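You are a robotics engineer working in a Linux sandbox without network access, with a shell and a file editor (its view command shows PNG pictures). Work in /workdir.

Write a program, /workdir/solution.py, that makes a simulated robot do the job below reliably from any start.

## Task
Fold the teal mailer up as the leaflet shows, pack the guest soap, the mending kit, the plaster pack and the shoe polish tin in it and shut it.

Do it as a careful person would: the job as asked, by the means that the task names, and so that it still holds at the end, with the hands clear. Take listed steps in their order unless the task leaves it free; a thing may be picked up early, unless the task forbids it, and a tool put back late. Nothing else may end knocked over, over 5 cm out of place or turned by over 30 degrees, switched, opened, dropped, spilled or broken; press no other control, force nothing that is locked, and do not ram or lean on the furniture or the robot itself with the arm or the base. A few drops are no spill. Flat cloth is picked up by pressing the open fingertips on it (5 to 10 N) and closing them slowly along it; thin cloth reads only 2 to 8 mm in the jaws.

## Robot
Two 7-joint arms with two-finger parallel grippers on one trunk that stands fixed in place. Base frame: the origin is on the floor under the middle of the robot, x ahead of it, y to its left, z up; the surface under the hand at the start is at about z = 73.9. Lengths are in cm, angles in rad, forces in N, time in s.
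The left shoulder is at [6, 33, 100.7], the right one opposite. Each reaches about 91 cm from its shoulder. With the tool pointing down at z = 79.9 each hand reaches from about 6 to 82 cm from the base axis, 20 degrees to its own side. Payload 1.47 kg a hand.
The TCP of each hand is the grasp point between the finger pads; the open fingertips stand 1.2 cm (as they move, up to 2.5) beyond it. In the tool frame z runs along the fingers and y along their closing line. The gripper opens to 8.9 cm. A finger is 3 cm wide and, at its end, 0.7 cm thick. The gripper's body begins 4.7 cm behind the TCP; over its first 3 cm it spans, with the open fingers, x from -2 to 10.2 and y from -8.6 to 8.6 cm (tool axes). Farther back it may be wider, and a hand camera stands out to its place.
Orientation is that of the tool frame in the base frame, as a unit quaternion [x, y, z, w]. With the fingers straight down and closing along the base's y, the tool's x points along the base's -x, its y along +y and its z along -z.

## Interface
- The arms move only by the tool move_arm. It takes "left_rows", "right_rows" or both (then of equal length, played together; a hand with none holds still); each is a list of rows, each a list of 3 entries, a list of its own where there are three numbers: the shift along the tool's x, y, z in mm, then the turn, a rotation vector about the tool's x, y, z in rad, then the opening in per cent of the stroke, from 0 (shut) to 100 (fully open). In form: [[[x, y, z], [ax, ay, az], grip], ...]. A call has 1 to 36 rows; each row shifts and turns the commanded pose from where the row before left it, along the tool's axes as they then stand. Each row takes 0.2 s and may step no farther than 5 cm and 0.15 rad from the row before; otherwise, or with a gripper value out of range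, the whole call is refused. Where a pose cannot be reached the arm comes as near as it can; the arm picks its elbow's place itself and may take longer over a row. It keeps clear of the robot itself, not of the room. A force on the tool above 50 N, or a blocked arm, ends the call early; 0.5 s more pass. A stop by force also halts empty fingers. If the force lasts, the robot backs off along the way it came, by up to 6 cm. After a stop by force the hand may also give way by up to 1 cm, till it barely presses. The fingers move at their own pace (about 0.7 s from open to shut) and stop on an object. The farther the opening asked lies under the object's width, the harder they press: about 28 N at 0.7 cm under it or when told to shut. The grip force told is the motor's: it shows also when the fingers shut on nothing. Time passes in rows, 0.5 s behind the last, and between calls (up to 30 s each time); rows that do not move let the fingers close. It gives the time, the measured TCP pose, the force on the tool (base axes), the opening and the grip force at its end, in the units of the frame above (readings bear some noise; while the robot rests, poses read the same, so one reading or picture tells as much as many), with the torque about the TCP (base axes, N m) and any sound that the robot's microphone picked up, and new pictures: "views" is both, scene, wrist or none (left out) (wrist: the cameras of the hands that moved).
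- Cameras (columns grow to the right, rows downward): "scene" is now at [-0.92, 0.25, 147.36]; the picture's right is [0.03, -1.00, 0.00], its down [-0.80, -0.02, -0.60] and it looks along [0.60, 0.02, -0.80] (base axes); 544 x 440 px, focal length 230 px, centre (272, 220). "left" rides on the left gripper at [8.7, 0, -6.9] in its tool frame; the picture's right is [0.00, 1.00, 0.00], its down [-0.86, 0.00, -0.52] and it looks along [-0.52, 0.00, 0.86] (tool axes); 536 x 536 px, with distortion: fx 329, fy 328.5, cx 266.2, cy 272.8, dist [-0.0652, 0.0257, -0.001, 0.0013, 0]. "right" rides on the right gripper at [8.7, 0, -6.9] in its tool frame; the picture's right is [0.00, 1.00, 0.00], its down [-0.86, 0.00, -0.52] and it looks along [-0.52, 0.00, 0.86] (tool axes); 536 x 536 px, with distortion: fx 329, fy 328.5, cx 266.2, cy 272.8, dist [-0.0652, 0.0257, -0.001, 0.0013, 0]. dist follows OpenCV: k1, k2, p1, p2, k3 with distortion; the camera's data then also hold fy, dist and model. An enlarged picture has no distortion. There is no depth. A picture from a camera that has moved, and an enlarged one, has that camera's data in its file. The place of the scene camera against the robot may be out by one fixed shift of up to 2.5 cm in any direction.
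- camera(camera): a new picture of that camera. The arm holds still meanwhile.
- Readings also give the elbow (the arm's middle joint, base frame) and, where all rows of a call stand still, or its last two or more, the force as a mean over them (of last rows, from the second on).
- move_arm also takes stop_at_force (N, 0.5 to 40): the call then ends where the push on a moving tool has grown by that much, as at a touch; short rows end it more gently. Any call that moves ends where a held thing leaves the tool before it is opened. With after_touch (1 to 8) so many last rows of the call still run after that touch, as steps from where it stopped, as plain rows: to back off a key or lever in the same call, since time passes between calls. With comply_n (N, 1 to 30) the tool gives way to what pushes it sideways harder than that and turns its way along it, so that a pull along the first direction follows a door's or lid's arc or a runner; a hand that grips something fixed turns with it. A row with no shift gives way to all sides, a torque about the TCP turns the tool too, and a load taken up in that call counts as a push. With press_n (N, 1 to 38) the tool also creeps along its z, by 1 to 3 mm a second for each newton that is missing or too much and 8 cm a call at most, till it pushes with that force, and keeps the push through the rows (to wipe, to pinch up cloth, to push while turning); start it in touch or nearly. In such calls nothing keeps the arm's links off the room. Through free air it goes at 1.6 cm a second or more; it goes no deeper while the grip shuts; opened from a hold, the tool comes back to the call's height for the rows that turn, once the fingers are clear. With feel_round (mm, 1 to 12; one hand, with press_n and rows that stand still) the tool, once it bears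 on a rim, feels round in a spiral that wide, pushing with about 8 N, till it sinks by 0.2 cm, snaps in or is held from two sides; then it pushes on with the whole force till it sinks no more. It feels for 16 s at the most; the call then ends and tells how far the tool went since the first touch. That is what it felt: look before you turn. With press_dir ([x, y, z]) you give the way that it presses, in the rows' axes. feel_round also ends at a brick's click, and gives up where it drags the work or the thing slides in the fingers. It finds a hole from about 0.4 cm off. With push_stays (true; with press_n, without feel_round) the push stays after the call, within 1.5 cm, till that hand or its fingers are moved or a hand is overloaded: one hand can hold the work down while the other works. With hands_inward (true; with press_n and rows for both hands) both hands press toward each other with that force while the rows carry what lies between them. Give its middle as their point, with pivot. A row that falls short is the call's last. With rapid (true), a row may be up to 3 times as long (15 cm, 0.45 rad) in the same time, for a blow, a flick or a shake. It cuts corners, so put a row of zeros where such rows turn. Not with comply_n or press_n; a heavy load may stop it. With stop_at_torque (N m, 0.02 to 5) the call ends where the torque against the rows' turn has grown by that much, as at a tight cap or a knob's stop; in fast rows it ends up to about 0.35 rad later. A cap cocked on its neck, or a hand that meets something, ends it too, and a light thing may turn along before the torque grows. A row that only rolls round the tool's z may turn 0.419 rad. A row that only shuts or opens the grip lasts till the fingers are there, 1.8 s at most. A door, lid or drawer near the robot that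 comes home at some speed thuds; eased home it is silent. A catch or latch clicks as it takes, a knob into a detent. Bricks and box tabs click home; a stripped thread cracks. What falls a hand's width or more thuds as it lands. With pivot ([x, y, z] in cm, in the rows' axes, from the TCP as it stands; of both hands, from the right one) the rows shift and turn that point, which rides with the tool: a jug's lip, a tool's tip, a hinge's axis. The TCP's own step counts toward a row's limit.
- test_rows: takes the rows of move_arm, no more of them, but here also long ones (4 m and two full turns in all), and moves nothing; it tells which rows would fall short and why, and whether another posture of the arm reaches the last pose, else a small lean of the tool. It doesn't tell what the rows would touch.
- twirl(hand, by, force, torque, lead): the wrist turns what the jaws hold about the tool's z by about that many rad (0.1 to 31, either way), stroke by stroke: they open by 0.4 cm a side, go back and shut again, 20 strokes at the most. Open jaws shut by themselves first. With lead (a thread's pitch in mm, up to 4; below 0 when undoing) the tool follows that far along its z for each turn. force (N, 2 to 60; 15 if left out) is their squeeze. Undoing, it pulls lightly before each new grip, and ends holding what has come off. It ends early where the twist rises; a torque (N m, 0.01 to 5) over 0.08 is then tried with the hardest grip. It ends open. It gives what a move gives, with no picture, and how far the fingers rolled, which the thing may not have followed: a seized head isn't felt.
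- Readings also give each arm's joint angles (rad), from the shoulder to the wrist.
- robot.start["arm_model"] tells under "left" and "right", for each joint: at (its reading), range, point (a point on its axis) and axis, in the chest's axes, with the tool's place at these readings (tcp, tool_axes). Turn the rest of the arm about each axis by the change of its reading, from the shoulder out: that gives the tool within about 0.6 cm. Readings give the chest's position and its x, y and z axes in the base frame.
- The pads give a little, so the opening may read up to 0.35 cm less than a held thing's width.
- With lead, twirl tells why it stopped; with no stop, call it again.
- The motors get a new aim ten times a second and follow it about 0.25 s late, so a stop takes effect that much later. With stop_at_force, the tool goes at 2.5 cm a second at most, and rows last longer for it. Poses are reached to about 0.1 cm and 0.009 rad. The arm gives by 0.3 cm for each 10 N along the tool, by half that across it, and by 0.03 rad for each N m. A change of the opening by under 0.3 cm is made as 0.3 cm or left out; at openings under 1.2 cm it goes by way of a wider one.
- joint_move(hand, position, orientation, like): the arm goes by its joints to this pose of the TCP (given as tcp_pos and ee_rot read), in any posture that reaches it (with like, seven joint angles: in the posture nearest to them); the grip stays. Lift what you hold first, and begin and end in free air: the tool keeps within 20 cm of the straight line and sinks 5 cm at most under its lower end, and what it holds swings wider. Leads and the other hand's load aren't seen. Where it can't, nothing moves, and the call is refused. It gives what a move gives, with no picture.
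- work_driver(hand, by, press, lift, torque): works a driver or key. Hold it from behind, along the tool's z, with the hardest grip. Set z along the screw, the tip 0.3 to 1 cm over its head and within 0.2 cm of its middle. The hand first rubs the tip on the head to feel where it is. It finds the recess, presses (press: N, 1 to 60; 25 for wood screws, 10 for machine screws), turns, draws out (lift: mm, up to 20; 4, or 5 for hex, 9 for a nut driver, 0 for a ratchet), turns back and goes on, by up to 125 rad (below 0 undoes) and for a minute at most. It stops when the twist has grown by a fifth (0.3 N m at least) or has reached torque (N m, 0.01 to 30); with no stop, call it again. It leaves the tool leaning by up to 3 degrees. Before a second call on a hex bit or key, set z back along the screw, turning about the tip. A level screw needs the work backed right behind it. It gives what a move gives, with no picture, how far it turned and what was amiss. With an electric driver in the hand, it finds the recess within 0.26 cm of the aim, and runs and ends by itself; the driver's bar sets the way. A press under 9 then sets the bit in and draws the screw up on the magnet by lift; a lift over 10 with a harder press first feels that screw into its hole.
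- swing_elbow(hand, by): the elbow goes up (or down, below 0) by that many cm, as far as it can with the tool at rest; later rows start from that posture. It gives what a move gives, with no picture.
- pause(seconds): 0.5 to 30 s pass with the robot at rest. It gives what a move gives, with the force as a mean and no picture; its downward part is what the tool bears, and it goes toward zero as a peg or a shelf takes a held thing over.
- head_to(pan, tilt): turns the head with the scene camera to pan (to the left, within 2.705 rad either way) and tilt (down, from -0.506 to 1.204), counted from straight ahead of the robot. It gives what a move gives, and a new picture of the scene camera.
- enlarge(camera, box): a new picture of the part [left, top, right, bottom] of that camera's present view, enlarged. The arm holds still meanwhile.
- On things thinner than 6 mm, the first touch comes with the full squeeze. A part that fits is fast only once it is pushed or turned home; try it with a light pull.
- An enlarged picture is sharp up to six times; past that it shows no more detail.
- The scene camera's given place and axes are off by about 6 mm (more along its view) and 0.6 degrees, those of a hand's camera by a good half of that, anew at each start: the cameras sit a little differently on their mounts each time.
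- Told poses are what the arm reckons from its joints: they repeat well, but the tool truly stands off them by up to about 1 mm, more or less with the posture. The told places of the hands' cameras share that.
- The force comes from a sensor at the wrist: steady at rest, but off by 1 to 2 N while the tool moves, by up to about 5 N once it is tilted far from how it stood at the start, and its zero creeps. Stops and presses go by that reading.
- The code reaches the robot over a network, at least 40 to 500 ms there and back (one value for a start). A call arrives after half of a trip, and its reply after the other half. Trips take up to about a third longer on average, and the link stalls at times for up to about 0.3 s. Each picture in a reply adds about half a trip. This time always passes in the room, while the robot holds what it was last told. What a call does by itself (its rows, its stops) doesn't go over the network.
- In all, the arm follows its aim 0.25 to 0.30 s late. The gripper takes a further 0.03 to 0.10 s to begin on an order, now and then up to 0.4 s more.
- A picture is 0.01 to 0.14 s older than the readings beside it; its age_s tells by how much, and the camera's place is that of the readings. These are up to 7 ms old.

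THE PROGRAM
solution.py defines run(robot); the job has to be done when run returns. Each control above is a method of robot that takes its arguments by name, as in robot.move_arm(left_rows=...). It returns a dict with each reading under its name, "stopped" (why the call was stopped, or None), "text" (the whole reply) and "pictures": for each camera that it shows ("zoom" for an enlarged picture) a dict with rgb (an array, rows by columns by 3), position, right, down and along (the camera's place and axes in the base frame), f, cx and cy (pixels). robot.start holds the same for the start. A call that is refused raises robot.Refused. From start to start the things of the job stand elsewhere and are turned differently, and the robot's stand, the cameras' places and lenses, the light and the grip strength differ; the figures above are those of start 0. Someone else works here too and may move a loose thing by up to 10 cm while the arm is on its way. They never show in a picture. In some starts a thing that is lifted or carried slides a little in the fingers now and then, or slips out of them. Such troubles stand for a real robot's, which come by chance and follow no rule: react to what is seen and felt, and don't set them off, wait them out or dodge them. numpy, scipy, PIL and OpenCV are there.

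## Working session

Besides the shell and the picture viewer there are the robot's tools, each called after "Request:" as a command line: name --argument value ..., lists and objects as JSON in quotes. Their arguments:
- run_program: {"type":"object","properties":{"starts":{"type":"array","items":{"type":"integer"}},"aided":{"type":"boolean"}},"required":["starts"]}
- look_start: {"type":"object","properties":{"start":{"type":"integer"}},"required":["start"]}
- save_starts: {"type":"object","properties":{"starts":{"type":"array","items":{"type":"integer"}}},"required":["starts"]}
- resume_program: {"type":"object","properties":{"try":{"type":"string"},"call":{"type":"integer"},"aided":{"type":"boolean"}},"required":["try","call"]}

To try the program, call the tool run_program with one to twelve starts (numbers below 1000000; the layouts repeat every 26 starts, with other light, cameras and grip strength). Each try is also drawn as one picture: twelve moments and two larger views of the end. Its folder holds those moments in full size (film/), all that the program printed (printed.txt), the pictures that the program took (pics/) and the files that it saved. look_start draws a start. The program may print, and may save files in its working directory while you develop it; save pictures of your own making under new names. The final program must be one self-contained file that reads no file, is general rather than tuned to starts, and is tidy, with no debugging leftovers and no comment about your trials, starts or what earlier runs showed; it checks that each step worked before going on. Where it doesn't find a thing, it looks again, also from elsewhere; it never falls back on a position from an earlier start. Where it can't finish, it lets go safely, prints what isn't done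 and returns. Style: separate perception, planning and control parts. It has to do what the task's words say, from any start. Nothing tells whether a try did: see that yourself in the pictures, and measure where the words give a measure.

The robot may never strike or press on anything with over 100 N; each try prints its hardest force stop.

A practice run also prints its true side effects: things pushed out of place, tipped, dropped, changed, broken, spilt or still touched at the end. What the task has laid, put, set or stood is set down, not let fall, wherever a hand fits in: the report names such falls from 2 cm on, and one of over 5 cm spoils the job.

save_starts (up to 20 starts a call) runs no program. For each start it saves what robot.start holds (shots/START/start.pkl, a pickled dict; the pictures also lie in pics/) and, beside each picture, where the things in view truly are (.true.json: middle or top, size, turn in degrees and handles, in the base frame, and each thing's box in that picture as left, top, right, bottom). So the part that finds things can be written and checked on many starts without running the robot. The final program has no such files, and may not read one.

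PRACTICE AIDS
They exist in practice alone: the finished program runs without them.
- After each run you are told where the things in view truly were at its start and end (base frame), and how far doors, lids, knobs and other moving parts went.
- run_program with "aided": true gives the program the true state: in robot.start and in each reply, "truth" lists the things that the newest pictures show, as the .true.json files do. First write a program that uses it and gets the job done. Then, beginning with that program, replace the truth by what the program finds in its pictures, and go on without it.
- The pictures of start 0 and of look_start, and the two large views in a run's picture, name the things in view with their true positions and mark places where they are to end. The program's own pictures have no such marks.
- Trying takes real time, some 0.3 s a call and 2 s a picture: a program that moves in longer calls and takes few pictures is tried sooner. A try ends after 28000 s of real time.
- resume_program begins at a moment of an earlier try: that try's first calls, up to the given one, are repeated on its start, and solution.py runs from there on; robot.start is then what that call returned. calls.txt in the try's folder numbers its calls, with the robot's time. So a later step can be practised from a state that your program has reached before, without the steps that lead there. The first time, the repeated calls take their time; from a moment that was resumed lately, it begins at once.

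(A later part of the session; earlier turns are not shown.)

```bash
cd /workdir && cat src/25_table.py src/30_planning.py
```

```text
def tones_in(rgb):
    """How pink, yellow and light each pixel is. Red that is burnt out hides some of the pink."""
    red, green, blue = np.moveaxis(np.log(cv2.GaussianBlur(rgb.astype(np.float32), (0, 0), 0.7) + 12), -1, 0)
    burnt = (rgb[..., 0] > 247) * np.clip(2 * (blue - green), 0, 0.1)
    return np.dstack([red + blue - 2 * green + burnt, green - blue, green])


def wood_tone(views, around):
    """The tone that one camera gives to the table round a point."""
    ring = [around + turn(UP, angle)[:, 0] * 30 for angle in range(0, 360, 20)]
    tones = np.vstack([tones_in(view.rgb)[fill(view.rgb.shape, [view.project(ring)]) & ~teal_in(view.rgb)
                                          & ~view.hidden()] for view in views])
    return np.median(tones[tones[:, 1] >= np.percentile(tones[:, 1], 35)], axis=0)


def coloured(view, wood, colour):
    low, high = np.transpose(colour)
    tones = tones_in(view.rgb) - wood[view.camera]
    return np.all((tones > low) & (tones < high), axis=-1) & ~teal_in(view.rgb) & ~view.hidden()


class Edges:
    """How sharply the colour changes across lines in a view; the border of a given patch counts as such a change."""

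    def __init__(self, view, blur, *patch):
        image = cv2.GaussianBlur(np.dstack([np.log(view.rgb + 25.0), *patch]).astype(np.float32), (0, 0), blur)
        across, down = (cv2.Sobel(image, -1, *way, scale=blur / 3.2) for way in ((1, 0), (0, 1)))
        self.view = view
        self.tensor = [np.sum(part, axis=-1) for part in (across * across, across * down, down * down)]

    def strength(self, points, tangents):
        line = self.view.project(points + 0.1 * tangents) - self.view.project(points)
        x, y = np.moveaxis(line / (np.linalg.norm(line, axis=-1, keepdims=True) + 1e-9), -1, 0)
        xx, xy, yy = (self.view.sample(part, points) for part in self.tensor)
        return np.sqrt(np.maximum(xx * y * y - 2 * xy * x * y + yy * x * x, 0))


def flap_angle(view, mailer, flap):
    """How far a flap is folded, from the cut edges that it turns to the camera."""
    edges = Edges(view, max(0.8, 0.15 * view.scale(mailer.site.origin)))
    panel, (rim, outward) = PANELS[flap], RIMS[flap]
    free = np.abs((rim - panel.crease) @ panel.axis[::-1]) > 1.0
    sharpness = {}
    for angle in range(-30, 136, 3):
        rot, shift = mailer.refolded({flap: angle}).frames()[flap]
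        points, normals = np.insert(rim, 2, CARD / 2, axis=1) @ rot.T + shift, outward @ rot[:, :2].T
        weights = free * np.maximum(normals @ unit(view.position - points[0]), 0)
        sharpness[angle] = np.sqrt(edges.strength(points, np.cross(rot[:, 2], normals))) @ weights / (weights.sum() + 1)
    return max(sharpness, key=sharpness.get)


def wing_sticks_out(view, mailer):
    """Whether teal shows beside the lid, where a wing would be that is not folded in."""
    flat, askew, square = (silhouette(view, mailer.refolded({("wing", side): angle for side in HAND}))
                           for angle in (0, 50, 90))
    scale = view.scale(mailer.site.origin)
    outside = (flat | askew) & (depth_in(~square) > 0.6 * scale) & ~view.hidden()
    return np.sum(outside & teal_in(view.rgb)) > 4 * scale ** 2


def patches(view, own, ground, around, radius):
    """The middles of the best few patches of a good's size that are ringed by ground, best first."""
    plan = Plan(around, radius + 6, 0.4)
    reach = np.linalg.norm(Plan(np.zeros(3), 6, plan.cell).points(), axis=-1)
    core, ring = ((part / part.sum()).astype(np.float32) for part in (reach < 2.3, (reach > 4.2) & (reach < 6)))
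    points = plan.points()
    score = (cv2.filter2D(plan.share(view, own), -1, core - 2 * ring) * (apart(points, around) < radius)
             * cv2.filter2D(plan.share(view, ground), -1, ring) ** 2)
    while score.max() > 0.25:
        best = points[np.unravel_index(score.argmax(), score.shape)]
        score[apart(points, best) < 4] = 0
        yield best


def past_edge(view, edge):
    """The pixels that look past the table's front edge."""
    normal = view.axes @ np.cross(edge.direction(0, 1, 0), edge.origin - view.position)
    pixels = np.dstack(np.indices(view.rgb.shape[:2])[::-1])
    return (pixels - view.centre) / view.focal @ normal[:2] + normal[2] > 0


def find_good(view, wood, edge, good, around, radius):
    """The places within the radius of a point at which the view shows this good on open ground."""
    floor = past_edge(view, edge)
    ground = coloured(view, wood, WOOD) | teal_in(view.rgb) | floor
    masks = [coloured(view, wood, colour) & ~floor for colour, _ in good.colours]
    for own in np.logical_or.accumulate(masks):
        for middle in patches(view, own, ground, around + UP * 1.4, radius):
            rated = []
            for standing, credit in ((False, 1.0), (True, 0.6 if view.camera == "scene" else 0.9)):
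                place, sharpness = fit_good(view, masks, good, Place(vec(*middle[:2], around[2]), 0.0, standing=standing))
                overlap = likeness(view, masks, good, place)
                if overlap > 0.45 and sharpness > good.sharpness:
                    rated.append((credit * overlap * sharpness, place))
            if rated:
                yield max(rated, key=lambda entry: entry[0])[1]


def likeness(view, masks, good, place):
    """How well the good's supposed silhouette and the pixels of its colours round there agree, from 0 to 1."""
    corners = view.project(np.vstack(good.rims(place)[0])).astype(np.float32)
    supposed, own = fill(view.rgb.shape, [cv2.convexHull(corners)]), np.any(masks, axis=0)
    nearby = (depth_in(~supposed) < 2.0 * view.scale(place.origin)) & ~view.hidden()
    if any(np.sum(mask & supposed) < share * np.sum(supposed & nearby) for mask, (_, share) in zip(masks, good.colours)):
        return 0.0
    return np.sum(supposed & own) / max(np.sum((supposed | own) & nearby), 1)


def fit_good(view, masks, good, place):
    """The place near this one at which the good's edges lie best on edges in the picture, and how sharp those are."""
    to_eye, scale = unit(view.position - place.origin), view.scale(place.origin)
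    own = without_gaps(np.any(masks, axis=0), max(1, round(0.2 * scale)))
    for step, turns, *patch in ((0.2, np.arange(-90, 90, 6.0), own), (0.05, np.arange(-6, 6.1, 1.0))):
        edges = Edges(view, max(0.8, 0.7 * step * scale), *patch)
        shifts = Plan(np.zeros(3), 6 * step, step).points().reshape(-1, 1, 3)
        tried = []
        for yaw in place.yaw + (turns[:1] if good.round and not place.standing else turns):
            rims, outward = good.rims(replace(place, yaw=yaw))
            far, near = sorted(rims, key=lambda rim: rim[0] @ to_eye)
            side_seen = 0.5 * np.clip(4 * outward @ to_eye, 0, 1)
            score = sum(np.sqrt(edges.strength(rim + shifts, np.cross(near - far, outward))) @ weights
                        for rim, weights in ((near, 1 - side_seen), (far, side_seen))) / len(near)
            tried.append((score.max(), replace(place, origin=place.origin + shifts[score.argmax(), 0], yaw=yaw)))
        sharpness, place = max(tried, key=lambda entry: entry[0])
    return place, sharpness


def stray_in(view, site, packed):
    """Points (u, v) all over what lies in the mailer besides the packed goods. Its shadows leave little of a colour."""
    plan = Plan(site.point(0, 0, 2), 11, 0.1)
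    cells = site.local(plan.points())[..., :2]
    red, green, _ = np.moveaxis(cv2.GaussianBlur(plan.picture(view).astype(np.float32), (0, 0), 1.0), -1, 0)
    foreign = without_gaps(red > 0.6 * green + 2, 5) & np.all(np.abs(cells) < (5.0, 8.6), axis=-1)
    for good, spot in packed.items():
        foreign &= np.any(np.abs(cells - spot[:2]) > vec(good.breadth, good.length) / 2 + 0.3, axis=-1)
    return cells[depth_in(depth_in(foreign) < 7) < 6]


def bare_table(views, wood, plan):
    return np.any([plan.share(view, coloured(view, wood, WOOD)) > 0.5 for view in views], axis=0)


def front_edge(views, wood, around):
    """A frame on the table's front edge with u across the table: the line along which the wood's yellow sets in."""
    plan, rise = Plan(around, 60, 0.25), 0
    for view in views:
        yellow = plan.share(view, tones_in(view.rgb)[..., 1])
        slope = np.array([ndimage.gaussian_filter(yellow, 2, order=order) for order in ((1, 0), (0, 1))])
        in_sight = depth_in(plan.share(view, ~view.hidden() & ~teal_in(view.rgb)) > 0.99) > 5
        by_wood = depth_in(~bare_table([view], wood, plan)) < 3
        rise = rise + slope / np.maximum(np.hypot(*slope), 0.03) * (in_sight & by_wood)
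    grid = np.array(np.meshgrid(np.arange(-48, 4, plan.cell), np.arange(-40, 41, 1.0), indexing="ij"))
    best = (12.0, None)
    for yaw in range(-70, 71):
        rot = turn(UP, yaw)[:2, :2]
        cells = (np.tensordot(rot, grid, 1) + plan.half) / plan.cell
        score = ndimage.map_coordinates(np.tensordot(rot[:, 0], rise, 1), cells, order=1).sum(axis=1)
        if score.max() > best[0]:
            best = score.max(), Site(Site(around, yaw).point(grid[0, score.argmax(), 0], 0, 0), yaw)
    return best[1]


@dataclass(frozen=True)
class Room:
    """For each cell of a plan, how far it is from the table's rim and from what stands on the table."""
    plan: Plan
    clearance: np.ndarray


def map_room(views, wood, blank, places):
    """The room on the table where the blank lies; the blank and the goods at these places count as room."""
    plan = Plan(blank.site.point(4, 0, 0), 80, 0.5)
    movable = [apart(plan.points(), place.origin) < 6 for place in places] + [plan.cover(blank.faces())]
    top = without_gaps(bare_table(views, wood, plan) | np.any(movable, axis=0), 2)
    pieces = ndimage.label(depth_in(top) > 8)[0]
    return Room(plan, depth_in(top) * plan.cell * (pieces == pieces[len(top) // 2, len(top) // 2]))


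# ======================================================================================================
# Planning: where the mailer, the goods and the hands are to go
# ======================================================================================================

FULL_STRETCH = 62.5


def rest_pose(hand, bench=None):
    """Out of the way and out of the scene camera's sight of the work."""
    bearing = 14 * hand + (0.8 * bearing_of(bench.origin) if bench else 0)
    return Pose(SHOULDER[hand] + turn(UP, bearing) @ vec(46, 0, -5), attitude(0, 0, bearing - 50 * hand))


def easy_posture(hand, pose):
    """Rough joint angles (rad) for an upright tool, with the elbow up and no joint near its stop."""
    bearing = bearing_of(pose.tip - SHOULDER[hand])
    roll = lean_and_heading(pose, hand)[2] - bearing
    return [np.radians(-hand * bearing) - 0.85, -0.05, 0.9, 2.0, 0.0, 1.1, np.radians(hand * roll)]


# With the wrist close before the chest, only this posture keeps the elbow away from the head.
ELBOW_FORWARD = [0.2, 0.45, 0.75, 2.5, -1.8, 0.9, 2.5]


def overlook(point, hand, roll):
    """The hand high over a point, or as near as it gets, and rolled so far from the line of its arm."""
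    out = (point - SHOULDER[hand]) * (1, 1, 0)
    rot = attitude(0, 0, bearing_of(out) + roll)
    short = np.linalg.norm(out) - np.clip(np.linalg.norm(out), 32, 60)
    return Pose(point - unit(out) * short + rot[:, 0] * 4 + UP * 27, rot)


def work_bench(edge):
    """Where the mailer is folded: square in front of the robot if the table allows it, else as near as both arms reach."""
    wished = vec(np.clip(14 - edge.local(np.zeros(3))[0] / np.cos(np.radians(edge.yaw)), 49, 52), 0, 0)
    sites = (Site(vec(x, y, edge.origin[2]), 0.25 * y) for x in range(49, 55) for y in range(-18, 19))
    return min(sites, key=lambda site: apart(site.origin, wished) + 0.5 * abs(site.origin[0] - wished[0])
               + 5 * max(0, 7 - edge.local(site.origin)[0]))


def brink(edge, bench):
    """Where the flat blank lies with its front wall over the table's edge, so that a finger gets under it."""
    return Site(edge.point(7.0, edge.local(bench.origin)[1], 0), edge.yaw)


# ---- Sliding the flat blank: a shut fingertip stands in each of two opposite notches of its outline ----

def _notch_pairs():
    for side in (LEFT, RIGHT):
        by_front_ear = (-5.55, -14.05 * side), (-1, 0), (0, -side)
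        for opposite in (((5.55, 14.05 * side), (1, 0), (0, side)), ((21.25, 8.4 * side), (0.95, 0.32 * side), (0, side))):
            yield {LEFT: by_front_ear, RIGHT: opposite}
            yield {LEFT: opposite, RIGHT: by_front_ear}


def in_notch(site, notch, hand, play=0.15):
    corner, normals = site.point(*notch[0], 0), np.array([site.direction(*normal, 0) for normal in notch[1:]])
    out = (corner - SHOULDER[hand])[:2]
    lean = np.interp(np.linalg.norm(out), (32, 41, 61, 68), (8, 0, 0, -11))
    rot = attitude(*unit(out) * lean, bearing_of(out) + 90 * hand)
    fingertip = SHUT_TIP[:4] @ rot.T
    off = np.linalg.solve(normals[:, :2], play - np.min(fingertip @ normals.T, axis=0))
    return Pose(corner + vec(*off, -0.08 - fingertip[:, 2].min()), rot)


def _slide(site, goal, edge, notches):
    """The places through which the fingertips in these notches can take the blank toward the goal."""
    swing, start, end = wrap(goal.yaw - site.yaw), site.point(4, 0, 0), goal.point(4, 0, 0)
    overhang = min(-10, edge.local(np.vstack(Mailer(site, {}).faces()))[:, 0].min())
    course = []
    for part in np.linspace(0, 1, int(max(abs(swing) / 4, apart(start, end) / 1.5)) + 2):
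        yaw = site.yaw + swing * part
        place = Site(Site(start + (end - start) * part, yaw).point(-4, 0, 0), yaw)
        tips = [in_notch(place, notches[hand], hand).tip for hand in HAND]
        inward = max(0, -0.8 - edge.local(tips)[:, 0].min(),
                     overhang - edge.local(np.vstack(Mailer(place, {}).faces()))[:, 0].min())
        place = Site(place.origin + edge.direction(inward, 0, 0), yaw)
        in_reach = all(25 < stretch(in_notch(place, notches[hand], hand), hand) < FULL_STRETCH + 1 for hand in HAND)
        if not in_reach or abs(bearing_of(tips[0] - tips[1]) - 90) > 62 or (inward > 0.01 and not course):
            break
        course.append(place)
    return course


def next_slide(site, goal, edge):
    """The pair of notches that takes the blank farthest, with its course."""
    slides = [(notches, _slide(site, goal, edge, notches)) for notches in _notch_pairs()]
    return max(slides, key=lambda slide: (len(slide[1]), -sum(notch[0][0] for notch in slide[0].values())))


def lies_at(site, goal):
    u, v, _ = goal.local(site.origin)
    return -2.0 < u < 1.5 and abs(v) < 3.5 and abs(wrap(site.yaw - goal.yaw)) < 6


def stays(site, seen):
    return apart(site.origin, seen.origin) < 1.5 and abs(wrap(site.yaw - seen.yaw)) < 6


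def ground_needed(site, edge, bench):
    """Outlines of what the blank and the fingers pass over, from here to the edge and on to the bench."""
    goal, places = brink(edge, bench), [site]
    for _ in range(4):
        if not lies_at(places[-1], goal):
            places += next_slide(places[-1], goal, edge)[1]
    by_notches = _both_halves([(-9, 17.5), (9, 17.5), (9, 12), (25, 12)])
    by_flaps = _both_halves([(-12, 15), (-5, 28), (4, 28), (16, 16)])
    outlines = [face for place in places + [goal] for face in Mailer(place, {}).faces()]
    outlines += [[place.point(u, v, 0) for u, v in by_notches] for place in places[1:]]
    return outlines + [[bench.point(u, v, 0) for u, v in by_flaps]]


# ---- The goods ----

def distances_to(outlines, plan):
    return depth_in(~plan.cover(outlines)) * plan.cell


def in_the_way(place, outlines):
    distances = distances_to(outlines, Plan(place.origin, 8, 0.5))
    return distances[16, 16] < 6.0


def spare_place(room, edge, outlines, others, hand, near):
    """The nearest roomy spot within easy reach of the hand that is clear of these outlines and other goods."""
    points = room.plan.points()
    reach = apart(points, SHOULDER[hand])
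    slack = np.min([room.clearance - 6.5, edge.local(points)[..., 0] - 6, distances_to(outlines, room.plan) - 8,
                    reach - 31, 61 - reach, *(apart(points, other.origin) - 11.5 for other in others)], axis=0)
    cost = apart(points, near) + 30 * np.maximum(-slack, 0)
    best = np.unravel_index(cost.argmin(), cost.shape)
    return points[best] if slack[best] > -2.5 else None


@dataclass(frozen=True)
class Grip:
    """Open jaws astride a good, the hand they belong to and the width that they will close on."""
    hand: int
    pose: Pose
    span: float


def _grip(site, hand, span, lean, play=2.4):
    """The jaws close along the site's v and lean toward its u, where the camera is."""
    rise = max(0.8, 0.35 + 1.5 * abs(np.sin(np.radians(lean))))
    return Grip(hand, site.pose((-0.015 * lean, 0, rise), (lean, 0, 0), min(span + play, 8.8)), span)


def _fits(grip, obstacles):
    roll = grip.hand * (lean_and_heading(grip.pose, grip.hand)[2] - bearing_of(grip.pose.tip - SHOULDER[grip.hand]))
    return -168 < roll < 150 and 22 < stretch(grip.pose, grip.hand) < FULL_STRETCH and not hand_meets(grip.pose, obstacles)


def _ways_round(good, place, crosswise):
    """Frames under the good along whose v the jaws may close, with the width there."""
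    if place.standing:
        return [(Site(place.origin + UP, place.yaw + yaw), good.height) for yaw in (0, 180) if crosswise]
    if good.round:
        return [(Site(place.origin, yaw), good.length) for yaw in range(0, 360, 15)]
    return [(Site(place.origin, place.yaw + yaw), good.length if yaw % 180 else good.breadth)
            for yaw in ((90, 270, 0, 180) if crosswise else (90, 270))]


def nearer_hand(point):
    return min(HAND, key=lambda hand: apart(point, SHOULDER[hand]))


def moving_grip(good, place, obstacles):
    """The most upright grip that reaches the good, or None."""
    hand = nearer_hand(place.origin)
    out = bearing_of(place.origin - SHOULDER[hand])
    ways = sorted(_ways_round(good, place, True), key=lambda way: abs(wrap(way[0].yaw - out)))
    grips = (_grip(site, hand, span, lean, play)
             for play in (2.4, 1.0) for lean in sorted(range(-55, 31, 5), key=abs) for site, span in ways)
    return next((grip for grip in grips if _fits(grip, obstacles)), None)


def tipped_over(pose, place, away_from):
    """The hand tilts a standing good so far that it lies down when the jaws open."""
    side = np.copysign(1, place.local(away_from)[1])
    return pose.turned(place.point(0, -0.85 * side, 0), place.direction(side, 0, 0), 40)


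# For each row of goods in the mailer: its u, and how far the hand leans away from the lid to reach it.
ROWS = {"back": (2.8, 29), "front": (-2.2, 6)}


def packing_grip(good, place, obstacles, slot):
    """A grip on the good's ends from which it can be set down in the slot, or None."""
    hand = nearer_hand(place.origin)
    grips = [_grip(site, hand, span, ROWS[slot[1]][1]) for site, span in _ways_round(good, place, False)]
    return min((grip for grip in grips if _fits(grip, obstacles)), default=None,
               key=lambda grip: hand * lean_and_heading(grip.pose, hand)[2])


def turn_for_packing(good, grip, place, obstacles):
    """The least turn of a held good at this place after which it can be taken for packing, with some to spare."""
    def handy(swing):
        return (_fits(replace(grip, pose=grip.pose.turned(place.origin, UP, swing)), obstacles)
                and all(packing_grip(good, Place(place.origin, place.yaw + swing + error), obstacles, (LEFT, "back"))
                        for error in (-8, 8)))
    return next(filter(handy, sorted(range(-90, 91, 15), key=abs)), 0)


def free_slot(place, taken):
    """The first side and row that is clear of the spots in the mailer where goods lie, or else the clearest."""
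    hand = nearer_hand(place.origin)
    return max(product((hand, -hand), ROWS),
               key=lambda slot: min([3.8] + [apart(spot, vec(ROWS[slot[1]][0], 4 * slot[0], 0)) for spot in taken]))


def slot_spot(good, slot):
    """The goods lie two by two, lengthwise across the mailer, with room for a finger between them."""
    side, row = slot
    return vec(min(ROWS[row][0], 4.8 - good.breadth / 2), side * (7.1 - good.length / 2), CARD)


def slot_pose(site, good, slot, hand):
    """The good stands on its inner bottom edge, tipped a little, so that the hand clears the side wall."""
    side, row = slot
    level = _grip(Site(site.point(*slot_spot(good, slot)), site.yaw + 180), hand, good.length, ROWS[row][1]).pose
    return level.turned(site.point(0, side * (7.1 - good.length), CARD), site.direction(side, 0, 0), 14)


def way_to_slot(good, cells, taken):
    """The shift that takes a good that covers these cells off the mailer's walls, and to a free slot on its side.

    Its back edge and its inner end tell best where it is, as they lie out of the walls' shadows.
    """
    side = np.copysign(1, cells[:, 1].mean())
    (front, inner), (back, outer) = np.percentile(cells * (1, side), (0, 100), axis=0)
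    spot = vec(back - good.breadth / 2, side * (inner + good.length / 2), CARD)
    slots = (slot_spot(good, (side, row)) for row in ROWS)
    free = [slot for slot in slots if all(apart(slot, other) > 3 for other in taken)]
    u, v, _ = min(free, default=spot, key=partial(apart, spot)) - spot
    return vec(max(u, -4.6 - front), side * np.clip(side * v, -3.5, 7.4 - outer), 0)


def drag_poses(site, hand, spot, way):
    """Shut fingertips on a good in the mailer before and after it goes this way; the hand leans off the walls."""
    first = vec(max(spot[0] - 0.35 * (spot[0] + way[0]), -2.8), np.clip(hand * spot[1] - 0.5, 2.0, 7.0), 2.3)
    return [site.on(hand).pose(tip, (np.interp(tip[0], (-2.5, 1.8), (-5, -28)), max(7 - 3 * tip[1], -11), -174))
            for tip in (first, first + way * (1, hand, 1))]


def yard(site):
    """The ground round the walled mailer that the hands need for packing and shutting it."""
    return [[site.point(u, v, 0) for u, v in _both_halves([(-12, 17), (16, 17)])]]


def beside(pose, site, hand, v=27.0):
    """The pose moved out to the hand's own side, till it is at least so far from the site's middle line."""
    side = site.on(hand)
    return pose.shifted(side.direction(0, max(0, v - side.local(pose.tip)[1]), 0))


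def way_in(site, hand, held, down):
    """Low over the table to the mailer's side, then over its wall in front of the lid's wing."""
    over = down.backed(-7.8 / down.rot[2, 2])
    u, v, height = site.on(hand).local(over.tip)
    stops = (-2, 27, 4), (-2.8, 19, height), (-2.8, v, height), (u, v, height)
    lifted = held.shifted(UP * 2.6)
    return [lifted, beside(lifted, site, hand), *(replace(over, tip=site.on(hand).point(*stop)) for stop in stops)]
```

```bash
cd /workdir && cat src/35_folding.py src/40_control.py src/60_run.py
```

```text
# ---- Folding: the poses are given for a hand on its own side of the mailer ----

# The states in which the folds may be found when a step has been cut short.
FRONT_STATES = [{"front": wall, ("front ear", LEFT): ears, ("front ear", RIGHT): ears} for wall, ears in ((80, -15), (40, 0), (0, 0))]
BACK_STATES = [{"front": 75, "floor": floor, "back": back, "lid": lid}
               for floor, back, lid in ((0, 60, -13), (0, 30, 0), (25, 25, 0), (0, 0, 0))]
LID_STATES = [{"lid": lid, "tuck": tuck} for lid, tuck in ((-12, 55), (-12, 0), (15, 65), (50, 60), (70, 105), (90, 90))]


def side_states(hand):
    return [side_folds(hand, outer, roll) for outer, roll in ((0, 0), (50, 10), (50, 65), (50, 115), (90, 180))]


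def front_grip(mailer, hand):
    return mailer.site.on(hand).pinching("front", (-8.4, 6), mailer.folds, 176, -1)


def leaning_front_grip(mailer, hand):
    """This leaves room for the other hand inside the mailer."""
    return mailer.site.on(hand).pinching("front", (-9.2, 5), mailer.folds, 155, -1)


def wing_grip(mailer, hand):
    return mailer.site.on(hand).pinching(("wing", hand), (17.6, 10.4), mailer.folds, 88, -1)


def tuck_grip(mailer, hand):
    return mailer.site.on(hand).pinching("tuck", (24.7, 3.0), mailer.folds, 68, 1)


def ears_grip(mailer, hand):
    """Both ears of a side at once: drawing them down pulls the front and back walls upright."""
    return mailer.site.on(hand).pose((0.1, 9.24, 2.4), (-7, 0, -180))


def side_grip(mailer, hand):
    return over_side_wall(mailer.site, hand, 9.27, 3.0)


def over_side_wall(site, hand, v, height, width=0.0):
    return site.on(hand).pose((-0.8, v, height), (-4, 0, -180), width)


def floor_hold(site, hand):
    return site.on(hand).against("floor", (3.1, 1.5), {}, (0, 30, 0), gap=0.2, inside=True)


def front_push(site, hand, angle):
    aim = np.interp(angle, (60, 130), (-42, -36)), -3, 0
    return site.on(hand).against("front", (-10.5, 2.6), {"front": angle}, aim)


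def held_up(bench, hand, angle):
    """The blank as it goes from leaning on its tuck to lying on the bench, while its back wall folds."""
    tilt, u, z = (np.interp(angle, span, (first, 0)) for span, first in (((0, 70), 38), ((0, 95), -6), ((15, 95), 20.2)))
    folds = {"front": np.interp(angle, (0, 60), (68, 78)), "floor": tilt, "back": angle, "lid": min(0, 100 - angle),
             ("wing", hand): np.interp(angle, (0, 40, 110), (22, 0, -8))}
    back_crease = vec(u - 5.4, 0, z) + turn((0, 1, 0), tilt)[:, 0] * 10.8
    return Mailer(Site(bench.point(*back_crease - (5.4, 0, 0)), bench.yaw), folds)


# For each ear: the spot that the fingertips push, and how the hand leans at three angles of the fold.
EARS = {"back ear": ((7.6, 13.2), ((-15, -8, 50), (55, -15, 50), (165, -22, 40))),
        "front ear": ((-8.0, 13.2), ((-25, -8, 42), (90, 0, 42), (165, 12, 36)))}


def ear_push(mailer, hand, ear, angle, gap=0.0):
    (u, v), leans = EARS[ear]
    angles, lean_u, lean_v = np.transpose(leans)
    folds = {**mailer.folds, (ear, hand): angle}
    if ear == "back ear":
        folds["back"] += np.interp(angle, (0, 40, 90, 165), (0, 12, 10, 8))
    aim = np.interp(angle, angles, lean_u), np.interp(angle, angles, lean_v), -82
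    poses = [mailer.site.on(hand).against((ear, hand), (u + np.sign(u) * rise, v), folds, aim, gap)
             for rise in np.linspace(0, 2.2, 12)]
    return next((pose for pose in poses if pose.lowest > mailer.site.origin[2] + 0.5), poses[-1])


def wing_squeeze(mailer, hand):
    return mailer.site.on(hand).pinching("lid", (17.2, 4.5), mailer.folds, 80, -1)


def wing_push(mailer, hand, opening, angle, gap=0.0):
    """One finger folds the wing in; if the jaws are open, the other comes round behind the lid."""
    frames, squeeze = mailer.refolded({("wing", hand): angle}).frames(), wing_squeeze(mailer, hand)
    (rot, shift), inward = frames["wing", hand], frames["lid"][0][:, 2]
    pad = rot @ vec(17.2, 12.3 * hand, -gap) + shift - inward * np.interp(angle, (0, 37, 80, 100), (1.3, 0.65, 0.65, 0))
    width = min(opening, (pad - squeeze.tip) @ inward + 1.1) if angle > 95 else opening
    return Pose(pad - inward * width / 2, squeeze.rot, width)


def side_folds(hand, outer, roll):
    return {("outer", hand): outer, ("top", hand): roll / 2, ("inner", hand): roll / 2}


def side_push(mailer, hand, outer, roll=6.0):
    aim = -4, np.interp(outer + roll, (30, 96), (38, 25)), np.interp(outer, (25, 80), (-140, -180))
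    return mailer.site.on(hand).against(("inner", hand), (-0.8, 20.4), side_folds(hand, outer, roll), aim)


def top_push(mailer, hand, angle):
    """Close above the wall's two upper creases, where the lower one has much the longer lever and gives first."""
    folds = {("outer", hand): 90, ("top", hand): angle, ("inner", hand): 5}
    aim = -4, np.interp(angle, (0, 55), (27, 12)), -180
    return mailer.site.on(hand).against(("inner", hand), (-0.8, np.interp(angle, (30, 55), (17.8, 18.4))), folds, aim)


def under_side(site, hand):
    return site.on(hand).pose((-0.8, 21.2, 1.15), (-4, 38, -140))


ROLLS = ((72, 10, 3.5, 2.6), (85, 10, 6, 2.9), (100, 10, 6, 2.8), (115, 8, 4.5, 2.5), (130, 5, 3.1, 2.4), (145, 2, 2.5, 2.6))


def side_roll(mailer, hand, roll, lean, width, lever):
    """One finger rolls the inner wall over, `lever` cm from its crease, while the jaws come astride the wall."""
    site = mailer.site.on(hand)
    rot, shift = mailer.refolded(side_folds(hand, 90, roll)).frames()["inner", hand]
    tool = site.rot((-4, lean, -180))
    outward = tool[:, 1] * np.sign(tool[:, 1] @ site.direction(0, 1, 0))
    spot = rot @ vec(-0.8, hand * (16.35 + lever), 0) + shift
    return Pose(spot + outward * (width / 2 + 0.65 * (roll < 90 - lean)), tool, width)


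def side_lift(mailer, hand, outer):
    """The jaws astride a side wall that is half rolled and has sprung outward."""
    site = mailer.site.on(hand)
    return side_roll(mailer, hand, 100, 20, 3.6, 2.6).turned(site.point(0, 9.58, 0), site.direction(hand, 0, 0), outer - 90)


def side_view(site, hand):
    """From here the hand's camera sees how far the lid stands open."""
    return site.on(hand).pose((0, 22, 22), (0, 30, 90), 8.0)


def top_view(site, hand):
    """From here the hand's camera sees the whole of the mailer's floor."""
    return site.on(hand).pose((-3.3, 5.8, 17), (-3, 16, -90))


def back_stop(mailer, hand):
    return mailer.site.on(hand).against("back", (8.2, 4.5), mailer.folds, (22, 58, 0), gap=-0.1)


def _on_lid(lid, tuck, panel, u):
    """A point on the outside of the lid or tuck and the normal there, in the mailer's frame."""
    rot, shift = panel_frames({"back": 90, "lid": lid, "tuck": tuck})[panel]
    return rot @ vec(u, 0, 0) + shift, -rot[:, 2]


def _astride(site, hand, front, rear):
    span = rear - front
    aim = -np.degrees(np.arctan2(span[2], span[0])), 0, 90
    return site.on(hand).pose((front + rear) / 2 + (0, -3.0, 0), aim, np.linalg.norm(span))


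LID_SWING = ((-12, 62, 3.7), (-7, 75, 3.8), (0, 85), (15, 94), (28, 103), (42, 114), (52, 117), (62, 116), (71, 106, 2.7))
LID_LANDING = ((77, -5.8, 7.2), (88, -6.2, 7.3))


def lid_push(site, hand, lid, tuck, lever=3.9):
    """One finger bends the tuck in, `lever` cm from its crease, and the other comes to bear on the lid."""
    spot, normal = _on_lid(lid, tuck, "tuck", 21.96 + lever)
    if lid >= 40:
        return _astride(site, hand, spot, _on_lid(lid, tuck, "lid", 16.5)[0])
    lean = turn((0, 1, 0), np.interp(lid + tuck, (40, 110), (-20, -2)))
    finger = np.array([(0, 0, 0), (-0.65, 0, 0), (-1.3, 0, 0.85)]) @ lean.T
    pad = spot - finger[np.argmin(finger @ normal)]
    return _astride(site, hand, pad, pad + lean[:, 0] * np.interp(lid, (0, 30), (7.5, 5.8)))


def lid_press(site, hand, lid, u, height):
    """The rear finger presses the lid down while the front one leaves the tuck to the front wall."""
    return _astride(site, hand, vec(u, 0, height), _on_lid(lid, 90, "lid", 16.5)[0])


# ======================================================================================================
# Control: moving the hands, taking pictures and the steps of the job
# ======================================================================================================

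STROKE = 8.88
FAST, STEADY, SLOW = 4.0, 1.2, 0.5


class Setback(Exception):
    """A step did not go as planned."""


class OutOfReach(Setback):
    """An arm has fallen short of a pose."""


class Arms:
    """Plays lists of poses on one hand or both and keeps track of what was commanded."""

    def __init__(self, robot):
        self.robot = robot
        self.reply = robot.start
        self.pose = {hand: self.measured(hand) for hand in HAND}
        self.heard = ""

    def measured(self, hand):
        name = HAND[hand]
        rot = Rotation.from_quat(self.reply[name + "_ee_rot"]).as_matrix()
        width = float(np.clip(self.reply[name + "_gripper_width"], 0, STROKE))
        return Pose(vec(*self.reply[name + "_tcp_pos"]) + rot[:, 2] * finger_reach(width), rot, width)

    def elbow(self, hand):
        return vec(*self.reply[HAND[hand] + "_elbow"])

    def force(self, hand):
        return vec(*self.reply[HAND[hand] + "_force"])

    def joints(self, hand):
        return vec(*self.reply[HAND[hand] + "_joint angles"])

    def holds(self, hand):
        """Whether something keeps the jaws from closing as far as they were told."""
        return 0.12 < self.measured(hand).width - self.pose[hand].width < 1.4

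    def go(self, hand, *poses, pace=FAST, **options):
        return self.together({hand: poses}, pace=pace, **options)

    def together(self, paths, pace=FAST, carrying=False, **options):
        """Goes through the poses at up to `pace` cm a row. True if a touch that was asked for ended it."""
        steps = self._steps(paths, pace)
        while steps:
            for hand in paths:
                self._keep_elbow_in(hand)
            rows, wanted = {hand: [] for hand in steps[0]}, dict(self.pose)
            for step in steps[:36]:
                for hand, pose in step.items():
                    rows[hand].append(self._row(self.pose[hand], pose))
                    self.pose[hand] = pose
            text = self._call(self.robot.move_arm, **{HAND[hand] + "_rows": rows[hand] for hand in rows}, **options)
            if not self.reply["stopped"] and "out of reach" not in text:
                steps = steps[36:]
                continue
            for hand, name in HAND.items():
                if self.reply["stopped"] or f"{name} hand out of reach" in text:
                    self._take_measured(hand)
            if "as much as was asked" in text:
                return True
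            done = min(36, len(steps))
            slack = [hand for hand in HAND if f"({HAND[hand]} hand): the held thing left the tool" in text]
            if "left the tool" in text and (not carrying or all(map(self.holds, slack or paths))):
                # Card that gives way between the jaws reads as a lost grip: go on from where the call ended.
                done = min([done, *map(int, re.findall(r"stopped in row (\d+)", text))]) - 1
            elif self.reply["stopped"]:
                raise Setback(self.reply["stopped"])
            elif any(np.linalg.norm(pose.tip - self.pose[hand].tip) > 1 + pace for hand, pose in steps[done - 1].items()):
                raise OutOfReach("a pose is out of reach")
            steps = [{**wanted, **step} for step in steps[done:]]
            steps[:1] = steps and self._steps({hand: [pose] for hand, pose in steps[0].items()}, pace)
        return False

    def _keep_elbow_in(self, hand):
        """The arm knows nothing of the walls beside the table."""
        elbow = self.elbow(hand)
        outward = unit(np.cross(UP, wrist_joint(self.pose[hand], elbow) - SHOULDER[hand])) * hand
        if (elbow - SHOULDER[hand]) @ outward > 15 and hand * elbow[1] > 52:
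            with suppress(Setback):
                self._call(self.robot.swing_elbow, hand=HAND[hand], by=8)

    def go_by_joints(self, hand, pose, posture):
        with suppress(Setback):
            self._call(self.robot.joint_move, hand=HAND[hand], position=pose.tcp.tolist(), like=posture,
                       orientation=Rotation.from_matrix(pose.rot).as_quat().tolist())
            self._take_measured(hand)

    def press(self, hand, newtons):
        """Bears straight down with this force until the hand is moved again."""
        pose = self.pose[hand]
        rows = {HAND[hand] + "_rows": [self._row(pose, pose)] * 8}
        self._call(self.robot.move_arm, **rows, press_n=newtons, press_dir=(-pose.rot[2]).tolist(), push_stays=True)
        self._take_measured(hand)

    def ease_off(self, hand):
        """Ends a press, which has left the commanded pose below the true one."""
        self.go(hand, self.pose[hand].shifted(UP * 4.5), pace=STEADY)
        self._take_measured(hand)

    def _call(self, control, **arguments):
        try:
            self.reply = control(**arguments)
        except self.robot.Refused as refusal:
            for hand in HAND:
                self._take_measured(hand)
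            raise Setback(str(refusal)) from refusal
        self.heard += self.reply["text"]
        return self.reply["text"]

    def _take_measured(self, hand):
        now, width = self.measured(hand), self.pose[hand].width
        self.pose[hand] = Pose(now.tcp + now.rot[:, 2] * finger_reach(width), now.rot, width)

    def _steps(self, paths, pace):
        steps, last = [], dict(self.pose)
        for index in range(max(map(len, paths.values()))):
            goal = {hand: path[min(index, len(path) - 1)] for hand, path in paths.items()}
            aims = {hand: (lean_and_heading(last[hand], hand), lean_and_heading(goal[hand], hand)) for hand in goal}
            count = 1
            for hand, (start, end) in aims.items():
                swing = np.hypot(*(end - start)[:2]) + abs(end[2] - start[2])
                way = np.linalg.norm(goal[hand].tip - last[hand].tip)
                count = max(count, int(np.ceil(max(way / pace, swing / 8.2) - 1e-6)))
            for part in np.arange(1, count + 1) / count:
                steps.append({hand: Pose(last[hand].tip + part * (goal[hand].tip - last[hand].tip),
                                         attitude(*(start + part * (end - start))),
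                                         last[hand].width + part * (goal[hand].width - last[hand].width))
                              for hand, (start, end) in aims.items()})
            last.update(goal)
        return steps

    @staticmethod
    def _row(start, end):
        shift = start.rot.T @ (end.tcp - start.tcp) * 10
        twist = Rotation.from_matrix(start.rot.T @ end.rot).as_rotvec()
        return [shift.tolist(), twist.tolist(), float(np.clip(end.width / STROKE * 100, 0, 100))]


class Eyes:
    """Takes pictures, corrected by what is known of how each camera sits and what tone it gives the wood."""

    def __init__(self, robot, arms):
        self.robot = robot
        self.arms = arms
        self.errors = {camera: np.zeros(6) for camera in CAMERA_PLAY}
        self.wood = {}
        self.whole_scene = None

    def scene(self):
        self.whole_scene = self._view("scene", self.robot.camera(camera="scene")["pictures"]["scene"])
        return self.whole_scene

    def wrist(self, hand):
        return self._view(HAND[hand], self.robot.camera(camera=HAND[hand])["pictures"][HAND[hand]])

    def close_up(self, point, half):
        """The scene enlarged, so that it shows `half` cm above and below the point."""
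        size = vec(*self.whole_scene.rgb.shape[1::-1])
        reach = size * min(0.5, half * self.whole_scene.scale(point) / size[1])
        middle = np.clip(self.whole_scene.project(point), reach, size - reach)
        box = np.round(np.r_[middle - reach, middle + reach]).astype(int).tolist()
        return self._view("scene", self.robot.enlarge(camera="scene", box=box)["pictures"]["zoom"])

    def turn_head(self, pan, tilt):
        self.robot.head_to(pan=np.radians(pan), tilt=np.radians(tilt))

    def _view(self, camera, picture):
        hands, elbows = ({hand: reading(hand) for hand in HAND} for reading in (self.arms.measured, self.arms.elbow))
        return View.of(camera, picture, hands, elbows).corrected(self.errors[camera])


def steps_of(job):
    return [("finding the mailer and the goods", job.survey),
            ("laying the blank ready", job.lay_ready),
            ("folding the front wall", job.fold_front_wall, FRONT_STATES),
            ("folding the back wall", job.fold_back_wall, BACK_STATES),
            ("folding the right ears", partial(job.fold_ears, RIGHT)),
            ("folding the left ears", partial(job.fold_ears, LEFT)),
            ("locking the left wall", partial(job.lock_side, LEFT), side_states(LEFT)),
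            ("locking the right wall", partial(job.lock_side, RIGHT), side_states(RIGHT)),
            ("folding the tuck and the wings", partial(job.fold_tuck_and_wings, LEFT), LID_STATES),
            *((f"packing the {good.name}", partial(job.pack, good)) for good in GOODS),
            ("shutting the lid", job.shut, LID_STATES)]


def run(robot):
    job = Job(robot)
    steps = steps_of(job)
    for index, (_, *step) in enumerate(steps):
        if not job.attempt(*step):
            print("Not done:", ", ".join(name for name, *_ in steps[index:]))
            return
    print("The mailer is folded, packed and shut.")
```

```bash
cd /workdir && sed -n 1,340p src/50_job.py
```

```text
ROUGH_LEVEL = 74.0


class Job:
    """The steps of the job. Each begins and ends with the hands at rest, and raises Setback if it did not work."""

    def __init__(self, robot):
        self.arms = Arms(robot)
        self.eyes = Eyes(robot, self.arms)
        self.mailer = self.edge = self.bench = self.room = None
        self.places = {}
        self.packed = {}
        self.locked = set()
        self.loaded_hand = None

    def attempt(self, step, states=({},)):
        """Does a step; after a setback it lets go, looks how things stand and begins anew. True once it has worked."""
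        for again in range(5):
            try:
                if again and self.room:
                    self.look(states=states)
                    self._take_stock()
                step()
                return True
            except Setback as setback:
                print("Setback:", setback)
                self._let_go()
        return False

    def _let_go(self):
        """Sets down what is held in the air and takes both hands away."""
        arms = self.arms
        for hand in sorted(HAND, key=lambda hand: hand == self.loaded_hand):
            with suppress(Setback):
                if hand == self.loaded_hand and arms.holds(hand):
                    height = self.edge.local(arms.pose[hand].tip)[2]
                    arms.go(hand, arms.pose[hand].shifted(UP * (0.7 - height)), pace=SLOW, stop_at_force=5)
            with suppress(Setback):
                if np.linalg.norm(arms.pose[hand].tip - rest_pose(hand, self.bench).tip) > 1:
                    self._release(hand, min(arms.measured(hand).width + 1.2, STROKE))
                    self._withdraw(hand)
        self.loaded_hand = None
        with suppress(Setback):
            self.rest()

    def _take_stock(self):
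        """Finds the goods again that have been lost from sight or from the hand."""
        lost = [good for good in GOODS if good not in self.places and good not in self.packed]
        for good in self._search_goods(lost):
            if not self.mailer.walled:
                raise Setback(f"the {good.name} is not to be seen")
            self._settle_inside(good)

    # ---- Looking ----

    def survey(self):
        """Finds the blank, feels the table's height, aligns the cameras and finds the edge and the goods."""
        arms, eyes = self.arms, self.eyes
        eyes.errors = {camera: np.zeros(6) for camera in CAMERA_PLAY}
        arms.together({hand: [arms.pose[hand].opened(0)] for hand in HAND})
        for hand in HAND:
            arms.go_by_joints(hand, rest_pose(hand), easy_posture(hand, rest_pose(hand)))
        self.rest()
        blank = self._search_blank()
        middle, views, level = blank.site.point(6, 0, 0), [], None
        for hand in (nearer_hand(middle), -nearer_hand(middle)):
            level = level or self._feel_level(hand, blank)
            for roll in (-90 * hand, 90 * hand):
                arms.go(hand, overlook(middle, hand, roll))
                views.append(eyes.wrist(hand))
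            arms.go(hand, rest_pose(hand))
        self.rest()
        views.append(eyes.close_up(middle, 25))
        again, _ = fit_mailer(views[-1:], blank)
        if apart(again.site.origin, blank.site.origin) > 0.8:
            raise Setback("the blank has been moved")
        eyes.errors, self.mailer = calibrate(views, Mailer(Site(vec(*again.site.origin[:2], level), again.site.yaw), {}))
        views = [view.corrected(eyes.errors[view.camera]) for view in views]
        middle = self.mailer.site.point(6, 0, 0)
        eyes.wood = {camera: wood_tone([view for view in views if view.camera == camera], middle) for camera in CAMERA_PLAY}
        self.edge = front_edge(views[:-1], eyes.wood, middle)
        if self.edge is None:
            raise Setback("the table's edge is not to be seen")
        self.bench = work_bench(self.edge)
        if missing := self._search_goods(GOODS):
            raise Setback(f"the {missing[0].name} is not to be seen")
        self.room = map_room(views + [eyes.scene()], eyes.wood, self.mailer, self.places.values())

    def _search_blank(self):
        for pan in (None, 0, -35, 35):
            if pan is not None:
                self.eyes.turn_head(pan, 50)
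            view = self.eyes.scene()
            guesses = (Mailer(Site(vec(55, 0, ROUGH_LEVEL + error), 0), {}) for error in range(-4, 5, 2))
            fits = [fit_mailer([view], spot_mailer(view, guess, 80, 180)) for guess in guesses]
            blank, match = max(fits, key=lambda fit: fit[1])
            if match > 0.65:
                return blank
        raise Setback("the blank is not to be seen")

    def _feel_level(self, hand, blank):
        above = overlook(blank.site.point(4, 0, 0), hand, -90 * hand)
        above = replace(above, tip=vec(*blank.site.point(4, 0, 0)[:2], ROUGH_LEVEL + 3.5))
        self.arms.go(hand, above.shifted(UP * 6), above)
        if not self.arms.go(hand, above.shifted(-UP * 8), pace=0.3, stop_at_force=4):
            raise Setback("the table was not felt")
        level = self.arms.measured(hand).tip[2] - CARD
        self.arms.go(hand, above)
        return level

    def _search_goods(self, goods):
        """Looks over the table from the head and from the hands. Gives those of the goods that it does not see."""
        missing = list(goods)
        for good in goods:
            self.places.pop(good, None)
        views = self._views_of_table()
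        while missing and (sight := next(views, None)):
            missing = [good for good in missing if not self._find(good, *sight)]
        self.rest()
        return missing

    def _find(self, good, view, around, radius):
        others = self._others(good).values()
        for place in find_good(view, self.eyes.wood, self.edge, good, around, radius):
            if not self.mailer.encloses(place.origin) and all(apart(place.origin, other.origin) > 3 for other in others):
                self.places[good] = place
                return True
        return False

    def _views_of_table(self):
        """Views to search, each with the middle and the radius of what it is good for."""
        site = self.mailer.site
        across = self.edge.local(site.origin)[1]
        if self.room:
            yield self.eyes.close_up(site.origin, 25), site.origin, 36
        for side in HAND:
            around = self.edge.point(22, across + 28 * side, 0)
            yield self.eyes.close_up(around, 28), around, 42
        for inward, sideways, side in product((14, 34), (25, 50), HAND):
            around = self.edge.point(inward, across + sideways * side, 0)
            hand = nearer_hand(around)
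            self.arms.together({hand: [overlook(around, hand, 0)], -hand: [rest_pose(-hand, self.bench)]})
            yield self.eyes.wrist(hand), around, 42

    def _others(self, good):
        return {other: place for other, place in self.places.items() if other != good}

    def _obstacles(self, good):
        return np.vstack([self.mailer.cloud()] + [other.cloud(place) for other, place in self._others(good).items()])

    def look(self, *creases, hand=None, states=({},)):
        """Measures where the mailer is and how far these creases are folded, also from a hand if one is named.

        Of several states that its folds may be in, the one that fits best is taken. Gives the head's view.
        """
        seen, match, view = self._sight_mailer(creases, hand, states)
        if match < 0.55:
            raise Setback("the mailer does not look as it should")
        self.mailer = seen
        return view

    def _sight_mailer(self, creases=(), hand=None, states=({},)):
        def best_fit(mailer):
            fits = [fit_mailer(views, mailer.refolded(state), (*creases, *state)) for state in states]
            return max(fits, key=lambda fit: fit[1])

        views = [self.eyes.close_up(self.mailer.site.point(5, 0, 4), 23)] + ([self.eyes.wrist(hand)] if hand else [])
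        seen, match = best_fit(self.mailer)
        if match < 0.75:
            spotted = spot_mailer(self.eyes.scene(), self.mailer, 22, 60)
            views[0] = self.eyes.close_up(spotted.site.point(5, 0, 4), 23)
            seen, match = max((seen, match + 0.05), best_fit(spotted), key=lambda fit: fit[1])
        return seen, match, views[0]

    def _confirm_place(self):
        """Raises Setback if the mailer is plainly seen beside its place; the arms may hide too much of it to tell."""
        seen, match, _ = self._sight_mailer()
        known = self.mailer.site
        if match > 0.7 and not stays(known, seen.site) and apart(known.origin, seen.site.origin) < 14:
            raise Setback("the mailer has been moved")

    # ---- Moves that many steps share ----

    def rest(self):
        """An arm that has wound itself up would swing its elbow wide, so it goes the last of the way by its joints."""
        arms, poses = self.arms, {hand: rest_pose(hand, self.bench) for hand in HAND}
        wound = {hand: arms.joints(hand)[2] > 1.6 for hand in HAND}
        if any(np.linalg.norm(pose.tcp - arms.pose[hand].tcp) > 0.3 for hand, pose in poses.items()):
            with suppress(OutOfReach):
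                arms.together({hand: [pose.shifted(vec(0, -11 * hand * wound[hand], 0))] for hand, pose in poses.items()})
        for hand, pose in poses.items():
            posture, astray = easy_posture(hand, pose), np.linalg.norm(arms.measured(hand).tcp - pose.tcp) > 0.3
            if astray or np.abs(arms.joints(hand) - posture)[1:3].max() > 0.45:
                arms.go_by_joints(hand, pose, posture)

    def _withdraw(self, hand):
        raised = self.arms.pose[hand].shifted(UP * 4)
        self.arms.go(hand, beside(raised, self.bench, hand) if self.bench else raised)

    def _note(self, folds):
        self.mailer = self.mailer.refolded(folds)

    def _take(self, hand, grip_on, opening, run_up=7.0, creases=()):
        """Brings the open jaws before the card, looks where it is just then and pinches it."""
        known, loose = self.mailer.site, not self.arms.holds(-hand)
        self.arms.go(hand, grip_on(self.mailer, hand).opened(opening).backed(run_up))
        self.look(*creases, hand=hand)
        if loose and not stays(known, self.mailer.site):
            raise Setback("the mailer has been moved")
        self._pinch(hand, grip_on(self.mailer, hand), opening, run_up)
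        if loose:
            self._confirm_place()

    def _pinch(self, hand, grip, opening, run_up=7.0):
        self.arms.go(hand, grip.opened(opening).backed(run_up))
        self._approach(hand, grip.opened(opening))
        self.arms.go(hand, grip, grip)
        if not self.arms.holds(hand):
            raise Setback("the jaws missed the card")

    def _approach(self, hand, *poses, newtons=14, pace=SLOW):
        if self.arms.go(hand, *poses, pace=pace, stop_at_force=newtons):
            raise Setback("something is in the hand's way")

    def _seat(self):
        """Slides the mailer back to the bench if it has come away from there."""
        site, bench = self.mailer.site, self.bench
        if apart(site.origin, bench.origin) > 3.5 or abs(wrap(site.yaw - bench.yaw)) > 10:
            hand = RIGHT if site.yaw > 10 else LEFT
            self._take(hand, front_grip, 4)
            self.mailer = replace(self.mailer, site=bench)
            self.arms.go(hand, front_grip(self.mailer, hand), pace=STEADY)
            self._unpinch(hand)
            self.rest()
            self.look()

    def _unpinch(self, hand, opening=3.0, run_up=7.0):
        free = self.arms.pose[hand].opened(opening)
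        self.arms.go(hand, free, free, free.backed(run_up))

    # ---- Making room ----

    def lay_ready(self):
        """Sets the goods aside that are in the way and slides the blank to the table's edge."""
        goal = brink(self.edge, self.bench)
        for _ in range(7):
            self._clear(ground_needed(self.mailer.site, self.edge, self.bench))
            if lies_at(self.mailer.site, goal):
                return
            self._slide_blank(*next_slide(self.mailer.site, goal, self.edge))
            self.rest()
            self.look()
        raise Setback("the blank does not come to the edge")

    def _slide_blank(self, notches, course):
        if len(course) < 2:
            raise Setback("the blank is out of the hands' reach")
        arms, stops = self.arms, [(course[0], 0.9), *((place, 0.15) for place in course), (course[-1], 0.9)]
        paths = {hand: [in_notch(place, notches[hand], hand, play) for place, play in stops] for hand in HAND}
        arms.together({hand: [path[0].shifted(UP * height) for height in (10, 2, 1)] for hand, path in paths.items()})
        shifts = {hand: self._touch_down(hand, path[0]) for hand, path in paths.items()}
        self._confirm_place()
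        if arms.together({hand: [pose.shifted(shifts[hand]) for pose in path] for hand, path in paths.items()},
                         pace=0.4, stop_at_force=20):
            raise Setback("something holds the blank back")
        self.mailer = Mailer(course[-1], {})
        arms.together({hand: [path[-1].shifted(UP * 8)] for hand, path in paths.items()})

    def _touch_down(self, hand, pose):
        """Sets the fingertips on the table with a light push. Gives the shift from the pose that this takes."""
        arms, wanted, sink = self.arms, self.arms.force(hand)[2] + 4, 0.0
        for _ in range(5):
            arms.go(hand, pose.shifted(-UP * sink), pace=0.2)
            missing = wanted - arms.force(hand)[2]
            if abs(missing) < 1.5:
                return -UP * sink
            sink += 0.025 * missing
        return UP * 0.1

    def _clear(self, outlines):
        blocking = [good for good, place in self.places.items() if in_the_way(place, outlines)]
        for good in sorted(blocking, key=lambda good: -apart(self.places[good].origin, self.bench.origin)):
            self._set_aside(good, outlines)
        if blocking:
            self.look()

    def _set_aside(self, good, outlines):
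        arms, others, obstacles = self.arms, self._others(good).values(), self._obstacles(good)
        grip, start = self._pick(good, partial(moving_grip, obstacles=obstacles))
        end = spare_place(self.room, self.edge, outlines, others, grip.hand, start.origin)
        if end is None:
            raise Setback(f"there is no room for the {good.name}")
        way = np.linspace(start.origin, end, 30)
        lift = UP * (2.6 if any(apart(way, other.origin).min() < 9 for other in others) else 1.0)
        held = arms.pose[grip.hand]
        moved = replace(grip, pose=held.shifted(end - start.origin))
        swing = turn_for_packing(good, moved, Place(end, start.yaw), obstacles)
        down = moved.pose.turned(end, UP, swing)
        arms.go(grip.hand, held.shifted(lift), moved.pose.shifted(lift), down.shifted(lift), pace=2.0, carrying=True)
        self._set_down(grip.hand, down.shifted(-UP * 0.1))
        self.places[good] = Place(end, start.yaw + swing)
        if start.standing:
            arms.go(grip.hand, tipped_over(arms.pose[grip.hand], self.places[good], self.mailer.site.origin), pace=SLOW)
        self._release(grip.hand, grip.span + 1.6)
        self.rest()

    def _reach_for(self, good, choose):
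        """Brings the open jaws over the good, following it if it has been moved meanwhile."""
        looked_from = None
        for _ in range(5):
            grip = choose(good, self.places[good])
            if grip is None:
                del self.places[good]
                raise Setback(f"no hand can take the {good.name} as it lies")
            hand, hover = grip.hand, grip.pose.backed(6)
            if looked_from and apart(hover.tip, looked_from.tip) < 2.5 and np.trace(hover.rot @ looked_from.rot.T) > 2.6:
                return grip
            high = hover.shifted(UP * 9 + unit(SHOULDER[hand] - hover.tip) * max(0, stretch(hover, hand) - 57))
            self.arms.together({hand: [beside(high, self.bench, hand, 20), high, hover], -hand: [rest_pose(-hand, self.bench)]})
            self._find(good, self.eyes.wrist(hand), self.places.pop(good).origin, 14)
            if good not in self.places:
                break
            looked_from = hover
        raise Setback(f"the {good.name} is not seen from the hand")

    def _pick(self, good, choose):
        """Closes the jaws on the good, going after it if it is not where it was seen. Gives the grip and the place."""
        for _ in range(3):
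            grip = self._reach_for(good, choose)
            self.arms.go(grip.hand, grip.pose.backed(4.5))
            if not self.arms.go(grip.hand, grip.pose, pace=SLOW, stop_at_force=8):
                self.arms.go(grip.hand, *[grip.pose.opened(grip.span - 0.45)] * 3)
                if self.arms.holds(grip.hand):
                    self.loaded_hand = grip.hand
                    return grip, self.places.pop(good)
            self._release(grip.hand, grip.pose.width)
        raise Setback(f"the jaws do not get hold of the {good.name}")
```

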